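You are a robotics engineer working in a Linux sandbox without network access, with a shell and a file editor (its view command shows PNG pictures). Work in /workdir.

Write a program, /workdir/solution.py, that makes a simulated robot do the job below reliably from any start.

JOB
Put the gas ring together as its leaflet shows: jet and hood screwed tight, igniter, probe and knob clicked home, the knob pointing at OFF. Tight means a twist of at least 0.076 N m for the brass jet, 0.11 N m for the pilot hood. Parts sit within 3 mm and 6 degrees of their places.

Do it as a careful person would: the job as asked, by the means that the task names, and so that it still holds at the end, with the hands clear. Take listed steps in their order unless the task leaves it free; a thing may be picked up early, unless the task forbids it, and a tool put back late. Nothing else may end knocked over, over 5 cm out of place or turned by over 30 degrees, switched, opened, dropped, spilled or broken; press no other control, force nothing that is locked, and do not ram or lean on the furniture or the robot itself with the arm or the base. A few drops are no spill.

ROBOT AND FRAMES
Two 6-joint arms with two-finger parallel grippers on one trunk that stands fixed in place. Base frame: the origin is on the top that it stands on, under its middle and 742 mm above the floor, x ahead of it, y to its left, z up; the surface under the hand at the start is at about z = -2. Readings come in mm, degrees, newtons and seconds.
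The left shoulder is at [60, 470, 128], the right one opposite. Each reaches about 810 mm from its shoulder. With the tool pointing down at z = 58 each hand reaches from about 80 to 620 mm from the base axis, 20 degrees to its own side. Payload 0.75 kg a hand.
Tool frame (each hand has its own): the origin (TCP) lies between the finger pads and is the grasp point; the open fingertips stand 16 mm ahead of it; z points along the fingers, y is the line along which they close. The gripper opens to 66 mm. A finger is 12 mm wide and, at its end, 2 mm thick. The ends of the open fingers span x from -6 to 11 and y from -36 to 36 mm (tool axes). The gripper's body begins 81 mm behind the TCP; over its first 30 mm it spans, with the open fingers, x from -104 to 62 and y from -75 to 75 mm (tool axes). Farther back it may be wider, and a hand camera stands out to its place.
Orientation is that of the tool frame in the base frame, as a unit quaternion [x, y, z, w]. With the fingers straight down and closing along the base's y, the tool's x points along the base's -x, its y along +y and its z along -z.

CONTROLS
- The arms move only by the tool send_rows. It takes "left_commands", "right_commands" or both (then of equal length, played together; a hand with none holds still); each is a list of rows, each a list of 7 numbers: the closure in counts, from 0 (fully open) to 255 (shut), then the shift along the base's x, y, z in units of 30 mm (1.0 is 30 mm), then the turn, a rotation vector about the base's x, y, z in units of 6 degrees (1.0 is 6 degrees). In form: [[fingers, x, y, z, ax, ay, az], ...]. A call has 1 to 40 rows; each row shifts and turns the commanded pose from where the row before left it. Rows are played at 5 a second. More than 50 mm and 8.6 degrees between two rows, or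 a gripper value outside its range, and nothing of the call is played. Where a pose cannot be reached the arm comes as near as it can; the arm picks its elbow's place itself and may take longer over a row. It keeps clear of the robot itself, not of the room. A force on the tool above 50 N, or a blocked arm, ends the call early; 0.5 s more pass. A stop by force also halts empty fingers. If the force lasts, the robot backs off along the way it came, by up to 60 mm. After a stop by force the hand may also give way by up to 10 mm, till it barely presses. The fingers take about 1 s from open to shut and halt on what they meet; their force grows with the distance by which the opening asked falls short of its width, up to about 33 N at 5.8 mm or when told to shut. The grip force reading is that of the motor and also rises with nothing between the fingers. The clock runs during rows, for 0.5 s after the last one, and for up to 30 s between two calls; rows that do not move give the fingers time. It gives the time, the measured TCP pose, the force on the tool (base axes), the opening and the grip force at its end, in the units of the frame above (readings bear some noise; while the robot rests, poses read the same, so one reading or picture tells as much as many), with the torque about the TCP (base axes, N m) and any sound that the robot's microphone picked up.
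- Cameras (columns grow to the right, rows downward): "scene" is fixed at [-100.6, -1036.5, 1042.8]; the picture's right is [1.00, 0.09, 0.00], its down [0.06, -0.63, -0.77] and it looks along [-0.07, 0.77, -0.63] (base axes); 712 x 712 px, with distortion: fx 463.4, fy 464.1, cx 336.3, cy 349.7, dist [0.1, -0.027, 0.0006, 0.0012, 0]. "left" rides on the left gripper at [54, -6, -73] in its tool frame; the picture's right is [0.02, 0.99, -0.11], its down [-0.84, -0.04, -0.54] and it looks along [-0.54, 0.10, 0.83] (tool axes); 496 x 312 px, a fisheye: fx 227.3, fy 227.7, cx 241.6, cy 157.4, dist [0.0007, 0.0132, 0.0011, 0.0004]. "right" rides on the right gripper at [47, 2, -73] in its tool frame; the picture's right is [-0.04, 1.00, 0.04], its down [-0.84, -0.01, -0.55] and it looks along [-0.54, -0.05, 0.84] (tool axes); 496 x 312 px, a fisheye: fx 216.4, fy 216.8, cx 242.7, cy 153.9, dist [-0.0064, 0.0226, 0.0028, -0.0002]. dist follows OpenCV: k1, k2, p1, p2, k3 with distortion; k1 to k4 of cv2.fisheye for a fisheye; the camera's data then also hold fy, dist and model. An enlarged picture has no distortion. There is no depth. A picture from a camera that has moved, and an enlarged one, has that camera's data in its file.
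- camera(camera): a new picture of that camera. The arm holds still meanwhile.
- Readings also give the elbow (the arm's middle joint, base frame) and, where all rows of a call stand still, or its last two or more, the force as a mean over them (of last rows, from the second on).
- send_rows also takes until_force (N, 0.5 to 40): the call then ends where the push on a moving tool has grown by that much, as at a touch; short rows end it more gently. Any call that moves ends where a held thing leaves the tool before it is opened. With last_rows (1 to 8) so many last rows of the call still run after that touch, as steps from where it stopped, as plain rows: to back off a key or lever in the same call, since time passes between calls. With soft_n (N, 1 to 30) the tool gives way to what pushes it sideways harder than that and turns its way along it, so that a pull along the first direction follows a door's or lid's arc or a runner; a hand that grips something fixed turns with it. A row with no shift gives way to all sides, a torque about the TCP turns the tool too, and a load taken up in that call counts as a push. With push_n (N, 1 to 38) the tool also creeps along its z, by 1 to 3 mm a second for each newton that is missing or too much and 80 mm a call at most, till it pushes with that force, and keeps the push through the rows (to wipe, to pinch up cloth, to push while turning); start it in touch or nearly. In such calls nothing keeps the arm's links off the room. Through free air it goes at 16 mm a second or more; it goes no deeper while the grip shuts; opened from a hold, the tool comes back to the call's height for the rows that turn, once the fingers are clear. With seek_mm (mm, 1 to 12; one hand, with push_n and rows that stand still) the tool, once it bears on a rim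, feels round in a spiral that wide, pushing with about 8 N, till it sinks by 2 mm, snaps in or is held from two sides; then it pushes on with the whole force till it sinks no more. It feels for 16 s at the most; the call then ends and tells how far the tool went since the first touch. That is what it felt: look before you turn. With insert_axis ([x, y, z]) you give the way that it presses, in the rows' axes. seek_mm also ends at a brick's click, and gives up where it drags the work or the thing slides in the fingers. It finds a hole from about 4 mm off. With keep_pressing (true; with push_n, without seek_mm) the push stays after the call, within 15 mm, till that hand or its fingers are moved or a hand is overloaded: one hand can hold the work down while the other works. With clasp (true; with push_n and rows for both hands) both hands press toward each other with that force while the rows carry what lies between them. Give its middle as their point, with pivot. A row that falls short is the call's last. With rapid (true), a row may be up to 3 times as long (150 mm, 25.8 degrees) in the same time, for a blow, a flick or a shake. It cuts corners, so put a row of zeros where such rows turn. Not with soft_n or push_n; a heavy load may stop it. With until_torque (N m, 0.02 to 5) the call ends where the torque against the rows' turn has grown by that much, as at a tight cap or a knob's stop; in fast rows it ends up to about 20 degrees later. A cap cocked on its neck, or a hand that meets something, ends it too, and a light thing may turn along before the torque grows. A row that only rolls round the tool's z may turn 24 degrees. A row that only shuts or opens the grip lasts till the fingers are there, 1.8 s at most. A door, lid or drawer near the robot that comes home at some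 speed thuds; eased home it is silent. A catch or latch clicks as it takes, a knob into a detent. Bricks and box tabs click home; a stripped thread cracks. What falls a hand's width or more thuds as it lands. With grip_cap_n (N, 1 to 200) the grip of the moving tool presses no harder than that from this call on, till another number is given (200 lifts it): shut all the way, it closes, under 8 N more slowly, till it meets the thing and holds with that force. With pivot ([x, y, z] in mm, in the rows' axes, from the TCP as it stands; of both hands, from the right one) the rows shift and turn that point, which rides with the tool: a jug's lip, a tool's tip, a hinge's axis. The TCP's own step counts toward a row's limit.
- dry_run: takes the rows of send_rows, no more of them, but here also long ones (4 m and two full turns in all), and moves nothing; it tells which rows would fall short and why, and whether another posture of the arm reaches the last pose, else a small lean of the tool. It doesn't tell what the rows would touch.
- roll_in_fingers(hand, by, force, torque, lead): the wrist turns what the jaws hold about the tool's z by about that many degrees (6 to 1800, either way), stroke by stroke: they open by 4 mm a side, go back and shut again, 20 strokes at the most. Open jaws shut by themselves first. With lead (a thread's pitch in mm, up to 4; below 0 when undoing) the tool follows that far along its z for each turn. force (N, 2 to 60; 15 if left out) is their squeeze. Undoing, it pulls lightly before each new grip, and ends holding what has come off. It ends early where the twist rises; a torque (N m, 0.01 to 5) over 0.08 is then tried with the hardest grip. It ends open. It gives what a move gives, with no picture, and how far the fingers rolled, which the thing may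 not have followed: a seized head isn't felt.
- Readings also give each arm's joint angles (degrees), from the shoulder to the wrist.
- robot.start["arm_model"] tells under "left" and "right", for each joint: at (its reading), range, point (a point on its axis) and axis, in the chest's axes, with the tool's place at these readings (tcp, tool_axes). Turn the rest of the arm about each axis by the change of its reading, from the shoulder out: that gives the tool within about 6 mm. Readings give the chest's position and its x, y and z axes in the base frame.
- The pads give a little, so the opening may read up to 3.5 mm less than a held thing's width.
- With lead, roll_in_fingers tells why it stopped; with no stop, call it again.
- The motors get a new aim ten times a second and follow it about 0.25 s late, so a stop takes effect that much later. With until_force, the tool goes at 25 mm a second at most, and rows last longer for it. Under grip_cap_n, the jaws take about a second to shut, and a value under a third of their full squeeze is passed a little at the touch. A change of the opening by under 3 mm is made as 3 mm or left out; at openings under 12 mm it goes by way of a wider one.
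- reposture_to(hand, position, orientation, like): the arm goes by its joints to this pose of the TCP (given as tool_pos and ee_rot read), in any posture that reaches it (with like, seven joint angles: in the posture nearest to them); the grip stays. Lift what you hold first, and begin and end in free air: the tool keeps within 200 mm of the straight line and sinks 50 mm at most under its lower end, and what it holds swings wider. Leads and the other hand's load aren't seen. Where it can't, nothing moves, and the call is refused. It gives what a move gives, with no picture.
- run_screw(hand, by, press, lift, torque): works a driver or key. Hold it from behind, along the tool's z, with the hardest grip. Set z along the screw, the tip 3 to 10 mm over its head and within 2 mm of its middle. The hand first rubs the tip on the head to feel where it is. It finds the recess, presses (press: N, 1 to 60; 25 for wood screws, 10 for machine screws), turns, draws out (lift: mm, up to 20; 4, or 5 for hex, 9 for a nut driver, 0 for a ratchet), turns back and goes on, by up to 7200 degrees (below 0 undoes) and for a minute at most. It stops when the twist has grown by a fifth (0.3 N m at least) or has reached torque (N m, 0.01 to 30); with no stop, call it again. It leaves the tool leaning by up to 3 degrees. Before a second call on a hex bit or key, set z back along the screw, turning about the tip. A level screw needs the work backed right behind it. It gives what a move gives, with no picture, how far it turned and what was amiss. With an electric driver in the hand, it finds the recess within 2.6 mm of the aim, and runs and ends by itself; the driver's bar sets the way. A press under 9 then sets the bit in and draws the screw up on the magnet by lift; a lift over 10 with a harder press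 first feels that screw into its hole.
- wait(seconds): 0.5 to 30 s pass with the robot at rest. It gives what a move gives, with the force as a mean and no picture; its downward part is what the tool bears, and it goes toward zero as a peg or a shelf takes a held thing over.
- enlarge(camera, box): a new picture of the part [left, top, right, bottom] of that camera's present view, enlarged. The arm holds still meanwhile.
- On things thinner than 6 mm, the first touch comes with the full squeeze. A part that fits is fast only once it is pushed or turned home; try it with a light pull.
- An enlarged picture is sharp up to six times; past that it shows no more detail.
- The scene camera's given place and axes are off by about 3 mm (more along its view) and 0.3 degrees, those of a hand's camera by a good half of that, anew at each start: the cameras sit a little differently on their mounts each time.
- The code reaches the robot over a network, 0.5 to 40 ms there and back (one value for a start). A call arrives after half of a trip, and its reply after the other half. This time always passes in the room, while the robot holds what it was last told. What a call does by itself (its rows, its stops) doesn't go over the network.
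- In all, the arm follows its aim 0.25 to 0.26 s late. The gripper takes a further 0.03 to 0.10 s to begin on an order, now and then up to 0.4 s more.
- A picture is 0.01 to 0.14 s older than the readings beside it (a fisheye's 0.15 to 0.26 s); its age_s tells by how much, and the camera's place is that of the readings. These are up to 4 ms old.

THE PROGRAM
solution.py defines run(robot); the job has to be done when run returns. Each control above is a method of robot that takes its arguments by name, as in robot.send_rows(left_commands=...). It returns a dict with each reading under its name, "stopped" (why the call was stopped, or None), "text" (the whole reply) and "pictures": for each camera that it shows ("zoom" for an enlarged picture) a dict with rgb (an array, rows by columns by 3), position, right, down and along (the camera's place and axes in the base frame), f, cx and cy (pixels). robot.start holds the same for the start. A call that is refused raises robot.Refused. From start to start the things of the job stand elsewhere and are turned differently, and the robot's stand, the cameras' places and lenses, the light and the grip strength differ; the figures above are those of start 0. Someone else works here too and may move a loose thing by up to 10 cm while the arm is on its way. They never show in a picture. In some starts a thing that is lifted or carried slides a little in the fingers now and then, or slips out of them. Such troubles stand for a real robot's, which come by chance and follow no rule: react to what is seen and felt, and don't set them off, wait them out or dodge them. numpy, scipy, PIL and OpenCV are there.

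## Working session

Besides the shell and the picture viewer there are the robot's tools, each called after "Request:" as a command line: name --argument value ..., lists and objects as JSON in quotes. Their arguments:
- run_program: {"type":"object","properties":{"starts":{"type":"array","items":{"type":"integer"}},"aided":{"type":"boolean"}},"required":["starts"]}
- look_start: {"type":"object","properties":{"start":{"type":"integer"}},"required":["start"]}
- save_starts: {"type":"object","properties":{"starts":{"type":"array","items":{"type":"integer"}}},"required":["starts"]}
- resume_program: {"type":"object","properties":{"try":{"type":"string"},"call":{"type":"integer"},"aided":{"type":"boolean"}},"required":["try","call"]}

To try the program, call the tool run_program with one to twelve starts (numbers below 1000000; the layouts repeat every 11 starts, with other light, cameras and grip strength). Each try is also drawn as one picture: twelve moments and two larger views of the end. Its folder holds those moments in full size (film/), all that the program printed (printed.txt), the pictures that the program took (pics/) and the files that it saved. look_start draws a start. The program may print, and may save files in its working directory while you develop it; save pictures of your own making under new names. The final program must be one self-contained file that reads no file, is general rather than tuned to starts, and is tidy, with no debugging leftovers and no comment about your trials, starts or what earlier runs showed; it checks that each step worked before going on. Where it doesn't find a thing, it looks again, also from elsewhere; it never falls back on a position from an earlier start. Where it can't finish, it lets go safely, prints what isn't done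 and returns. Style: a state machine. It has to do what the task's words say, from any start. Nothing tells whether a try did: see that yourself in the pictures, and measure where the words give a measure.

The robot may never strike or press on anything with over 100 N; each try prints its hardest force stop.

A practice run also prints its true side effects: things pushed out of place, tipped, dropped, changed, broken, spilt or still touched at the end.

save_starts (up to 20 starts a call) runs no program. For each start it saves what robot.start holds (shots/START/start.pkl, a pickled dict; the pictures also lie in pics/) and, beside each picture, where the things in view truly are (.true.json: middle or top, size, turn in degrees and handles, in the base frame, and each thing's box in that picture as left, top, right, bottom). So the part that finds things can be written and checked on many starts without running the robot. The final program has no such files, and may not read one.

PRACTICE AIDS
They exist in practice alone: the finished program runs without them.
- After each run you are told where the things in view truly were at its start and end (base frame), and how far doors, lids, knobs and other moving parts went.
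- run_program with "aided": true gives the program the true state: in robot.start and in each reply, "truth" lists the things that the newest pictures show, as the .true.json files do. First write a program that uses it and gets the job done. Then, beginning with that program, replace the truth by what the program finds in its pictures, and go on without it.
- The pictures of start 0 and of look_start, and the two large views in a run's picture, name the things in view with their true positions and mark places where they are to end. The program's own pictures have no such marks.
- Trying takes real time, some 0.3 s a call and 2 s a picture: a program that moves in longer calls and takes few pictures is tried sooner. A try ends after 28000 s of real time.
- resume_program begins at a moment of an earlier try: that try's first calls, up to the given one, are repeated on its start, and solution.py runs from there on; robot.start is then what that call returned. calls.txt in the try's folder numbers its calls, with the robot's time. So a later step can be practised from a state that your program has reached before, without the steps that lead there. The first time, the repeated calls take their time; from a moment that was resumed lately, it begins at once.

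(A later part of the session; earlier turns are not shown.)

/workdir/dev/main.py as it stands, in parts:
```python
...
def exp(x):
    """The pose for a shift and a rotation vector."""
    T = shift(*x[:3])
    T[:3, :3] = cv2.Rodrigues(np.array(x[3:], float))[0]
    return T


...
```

Request:
resume_program --try "043_start76" --call 1140

```text
start 76: the program ran to its end; ended at 1275 s after 136 calls; force stops 0; side effects: ring finger3 is still touched; picture: runs/047_start76/film.png
truly, at the start (base frame, mm): gas ring body middle [307.0, 137.0, 27.0], turned -83.0 degrees; air collar middle [419.0, 510.0, 18.0], turned -154.0 degrees; burner dish middle [269.0, 420.0, 10.0], turned -20.0 degrees; burner cross middle [438.0, 369.0, 21.0], turned -70.0 degrees; burner head middle [395.0, 447.0, 8.0], turned -82.0 degrees; burner head middle [473.0, 270.0, 8.0], turned -102.0 degrees; burner head middle [461.0, 190.0, 8.0], turned -112.0 degrees; burner head middle [505.0, 115.0, 8.0], turned -103.0 degrees; pan support middle [352.0, -82.0, 53.0], turned -88.0 degrees; pan support middle [402.0, -81.0, 53.0], turned -88.0 degrees; pan support middle [451.0, -79.0, 53.0], turned -88.0 degrees; pan support middle [501.0, -77.0, 53.0], turned -88.0 degrees; brass jet middle [122.0, 42.0, 6.0], turned 51.0 degrees; pilot hood middle [179.0, -296.0, 6.0], turned 77.0 degrees; spark igniter middle [452.0, -155.0, 35.0], turned -48.0 degrees; flame probe middle [382.0, -146.0, 35.0], turned -131.0 degrees
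truly, at the end (base frame, mm): gas ring body middle [307.0, 137.0, 27.0], turned -83.0 degrees; air collar middle [295.0, 171.0, 58.0], turned 7.0 degrees; burner dish middle [295.0, 170.0, 44.0], turned -23.0 degrees; burner cross middle [295.0, 171.0, 91.0], turned -83.0 degrees; burner head middle [255.0, 166.0, 99.0], turned -72.0 degrees; burner head middle [299.0, 131.0, 99.0], turned 155.0 degrees; burner head middle [290.0, 212.0, 99.0], turned -104.0 degrees; burner head middle [335.0, 176.0, 99.0], turned -86.0 degrees; pan support middle [352.0, -82.0, 52.0], turned -88.0 degrees; pan support middle [401.0, -81.0, 52.0], turned -88.0 degrees; pan support middle [451.0, -79.0, 52.0], turned -88.0 degrees; pan support middle [243.0, 105.0, 79.0], turned -127.0 degrees; brass jet middle [295.0, 171.0, 56.0], turned 132.0 degrees; pilot hood middle [295.0, 171.0, 113.0], turned -15.0 degrees; spark igniter middle [269.0, 191.0, 69.0], turned -86.0 degrees; flame probe middle [274.0, 145.0, 69.0], turned -168.0 degrees

-
```

```bash
cd /workdir; cp dev/final_046.py solution.py; d=$(ls -dt runs/*/ | head -1); echo $d; cut -c1-160 $d/log.txt | head -80
```

```text
runs/047_start76/
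/workdir/runs/047_start76
> fasten 1140 1142.2 1117
   stiff -140 [0.03 0.44] 19 [1.23 0.02 0.45 0.  ] [-2.6  2.1  2.5]
   tight? [0.44 0.32 0.45]
> release 1143 1145.0 1128
> check 1149 1150.4 1136
#1   body 0.49 [ 0.04  0.06 -0.14  0.04  0.    0.08]
   base None 0.71 159 [-0.21 -0.04  0.   -0.01  0.01  0.01]
   base 5 0.59 370 [-0.8  -0.1  -0.11  0.08 -0.01 -4.6 ]
#2   part 0.66 1.0 [ 0.1  -0.04  0.2   0.58  0.01 -0.  ]
   CHECK hood [0.11 0.2  0.58 0.  ] [ 0.14 -5.05] [-0.28  0.07  0.06  0.2 ]
#3   body 0.64 [ 0.16  0.05  0.06  0.07 -0.08 -0.02]
   base None 0.72 151 [-0.19 -0.08 -0.03 -0.    0.    0.02]
   base 5 0.58 368 [ 0.01  0.05 -0.08  0.08 -0.   -0.01]
> plan 1153 1151.5 1141
PLAN hood 10 cost 0.8 L to 10 True lean 1 [291.92 168.26 105.52] [292.03 168.35 105.24]
> approach 1153 1151.5 1141
#4   part 0.7 1.0 [ 0.07 -0.12 -0.11 -0.31 -0.09  0.  ]
#5   part 0.66 1.0 [-0.07 -0.05  0.21 -0.16  0.17 -0.  ]
> take 1159 1157.7 1146
   at part -0.0 [ 0.85 -0.14  0.02  0.02 -0.03  0.43] [ 0.5 -0.7  3.9]
#6   held 0.66 22.1 [-0.28  0.12  0.02  0.36 -0.18  0.  ]
> fasten 1169 1165.0 1156
   stiff -130 [0.03 0.42] 19 [0.23 0.26 0.23 0.  ] [-1.9 -1.4  2.7]
   tight? [0.42 0.44 0.41]
#7   body 0.63 [ 0.02  0.09  0.38  0.07 -0.1  -0.13]
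   base None 0.73 154 [-0.08 -0.16 -0.04 -0.    0.    0.15]
   base 5 0.56 233 [-0.19 -0.09 -0.1   0.04  0.   -0.83]
   skew -5.7 [0.01 0.38] 0.4399562386017172 [ 0.2 -0.6  0.7]
#8   body 0.53 [ 0.38  0.05 -0.11 -0.03 -0.03  0.  ]
   base None 0.73 128 [-0.08 -0.24 -0.05  0.01  0.    0.11]
   base 5 0.57 231 [-0.09  0.5  -0.07  0.06 -0.    3.48]
   skew -2.3 [0.51 0.48] -0.053132646754685806 [ 2.3 -2.3 10. ]
#9   body 0.57 [-0.18  0.33 -0.28 -0.01 -0.03  0.06]
   base None 0.74 141 [-0.12 -0.23 -0.01  0.03 -0.01  0.  ]
   base 5 0.58 233 [-0.38 -0.19 -0.04  0.05 -0.    1.66]
   skew -0.6 [0.29 0.84] -0.07989204803862285 [-1.3  1.3  8.1]
> release 1180 1173.9 1190
> check 1187 1180.6 1201
#10   body 0.66 [ 0.14 -0.08 -0.02  0.1  -0.05 -0.12]
   base None 0.76 181 [-0.2  -0.05 -0.02 -0.01  0.01 -0.08]
   base 5 0.59 370 [ 0.1  -0.14 -0.05  0.07 -0.    0.38]
#11   part 0.64 1.0 [ 0.13  0.01  0.63  0.05  0.03 -0.  ]
   CHECK hood [0.13 0.63 0.06 0.  ] [ 0.14 -0.37] [-0.28  0.07  0.17  0.72]
#12   body 0.65 [ 0.16  0.08  0.1   0.07 -0.07 -0.01]
   base None 0.74 181 [-0.17 -0.08 -0.04 -0.01  0.01  0.01]
   base 5 0.58 370 [ 0.01  0.02 -0.05  0.07  0.    0.  ]
> plan 1191 1181.6 1204
PLAN support 13 cost 7.9 R to 14 False lean 10 [ 500.54 -101.52    4.57] [226.05  84.64  31.7 ]
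> approach 1191 1181.6 1207
#13   part 0.74 1.0 [ 2.75 -2.78  2.13 -1.32 -2.1  -0.41]
#14   part 0.72 1.0 [ 0.62  0.08  0.51  0.24 -0.24 -0.26]
> take 1199 1199.8 1218
   at part -0.3 [-0.42 -0.34  0.28 -0.02  0.09  0.05] [1.9 1.  3.1]
#15   held 0.72 9.2 [ 1.24  0.13 -0.59  0.04 -0.31  0.12]
> lift 1209 1207.4 1226
   socket [0.77 0.33] [-6.4 -4.8 -5.6]
#16   held 0.74 9.2 [-1.68 -0.25  1.44  0.23 -0.7  -0.12]
> carry 1225 1218.7 1239
#17   held 0.76 9.2 [ 0.1  -0.01 -0.04 -0.01 -0.01  0.03]
> seat 1230 1229.3 1251
#18   held 0.76 9.2 [-0.18  0.02  0.12 -0.16 -0.05 -0.04]
#19   body 0.73 [-0.05  0.51 -0.24  0.03 -0.    0.01]
   base None 0.73 140 [-0.    0.03  0.02  0.01 -0.02 -0.02]
   entry [ 0.24  0.46 11.13  0.04 -0.53  0.15] [2.3 7.3 1.4]
   down [ 0.1   0.68  0.61  0.32  0.11 -0.14] [ 3.6 11.8  9.6] 2
#20   held 0.71 9.2 [ 0.36 -0.04 -0.35 -0.05  0.16 -0.28]
   SEAT support [0.87 0.9  0.32 0.19]
> release 1251 1246.3 1283
> plan 1258 1253.1 1295
PLAN support 13 cost 0.0 L to 13 True lean 0 [226.57  84.77  31.48] [208.57 233.94  31.48]
> approach 1258 1253.1 1295
#21   part 0.73 1.0 [ 0.76 -0.51  1.28 -0.15 -1.08  0.56]
#22   part 0.75 1.0 [ 0.39 -0.24  0.45 -0.03 -0.22 -0.1 ]
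> take 1266 1267.5 1305
   at part 0.4 [-0.03 -0.69 -0.43  0.    0.19  0.04] [ 0.3 -0.9  3.8]
#23   held 0.73 9.2 [ 1.38  0.34 -0.36 -0.06 -0.01 -0.  ]
> lift 1276 1274.9 1316

-
```

```bash
cd /workdir; cmp solution.py dev/final_046.py && cmp solution.py runs/046_start94/solution.py && echo "same as run 046"; grep -n "DBG\|open(\|pickle\|/workdir\|truth" solution.py; sed -n 1,30p solution.py; grep -n -i "trial\|start [0-9]\|earlier run" solution.py
```

```text
same as run 046
"""Assemble the gas ring with two soft arms.

The program is a state machine (class Job).  It rests on four layers:
models of the parts, edge-based vision that fits these models to pictures,
arms that calibrate themselves against the gas ring's body, and a planner
that picks grasps and paths on a height map of the table.
Lengths are in mm, angles in radians unless a name says otherwise.
"""
import itertools
from collections import Counter, namedtuple
from contextlib import suppress
from functools import cache, cached_property, partial
from operator import attrgetter

import cv2
import numpy as np
from numpy.linalg import inv, norm
from scipy import ndimage
from scipy.optimize import least_squares
from scipy.spatial import ConvexHull
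from scipy.spatial.transform import Rotation

DEG = np.pi / 180
UP = np.array([0.0, 0.0, 1.0])


class Trouble(Exception):
    """A step did not work out."""
```

```bash
cd /workdir/dev; cat > t78.py <<'EOF'
import numpy as np
# body heading, jet, heads, supports (x,y) as truly at the end of run 046
R={94:(-103,(317,93),[(279,101),(309,55),(355,84),(326,130)],[(360,25),(250,50),(385,135),(275,160)]),
95:(-96,(227,176),[(188,179),(223,136),(231,215),(266,171)],[(277,114),(290,226),(165,126),(177,238)]),
96:(-179,(266,73),[(305,74),(265,113),(266,34),(226,73)],[(207,129),(210,15),(322,131),(324,17)]),
97:(-175,(275,158),[(236,155),(278,119),(272,197),(314,161)],[(215,209),(327,219),(336,106),(223,97)]),
98:(-83,(294,171),[(255,165),(300,130),(289,210),(334,176)],[(345,236),(228,222),(360,121),(244,106)]),
99:(-174,(282,186),[(285,150),(319,191),(277,226),(244,183)],[(222,235),(331,247),(342,138),(232,125)]),
122:(7,(80,229),[(75,269),(40,224),(85,190),(120,234)],[(15,279),(131,294),(30,164),(145,179)]),
123:(87,(252,63),[(249,24),(290,60),(254,101),(213,65)],[(303,4),(193,11),(200,121),(310,115)]),
124:(83,(218,143),[(180,148),(223,182),(214,104),(258,139)],[(269,80),(156,94),(169,205),(281,193)]),
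125:(169,(259,130),[(298,122),(221,137),(267,168),(252,91)],[(305,63),(326,175),(191,85),(213,198)])}
for s,(a,c,H,S) in R.items():
    o=[]
    for P,off in((H,0),(S,45)):
        z=((np.array(P)-c)@[1,1j])*np.exp(-1j*np.radians(a+off));r=abs(z).mean()
        o.append(abs(z[:,None]-r*1j**np.arange(4)).min(1).max())
    print(s,'heads %.1f supports %.1f'%tuple(o))
EOF
python3 t78.py
```

```text
94 heads 0.8 supports 1.0
95 heads 1.2 supports 1.0
96 heads 0.9 supports 0.9
97 heads 0.4 supports 1.2
98 heads 1.6 supports 1.2
99 heads 2.5 supports 1.1
122 heads 0.8 supports 0.6
123 heads 1.1 supports 1.6
124 heads 1.3 supports 1.8
125 heads 0.7 supports 0.7
```

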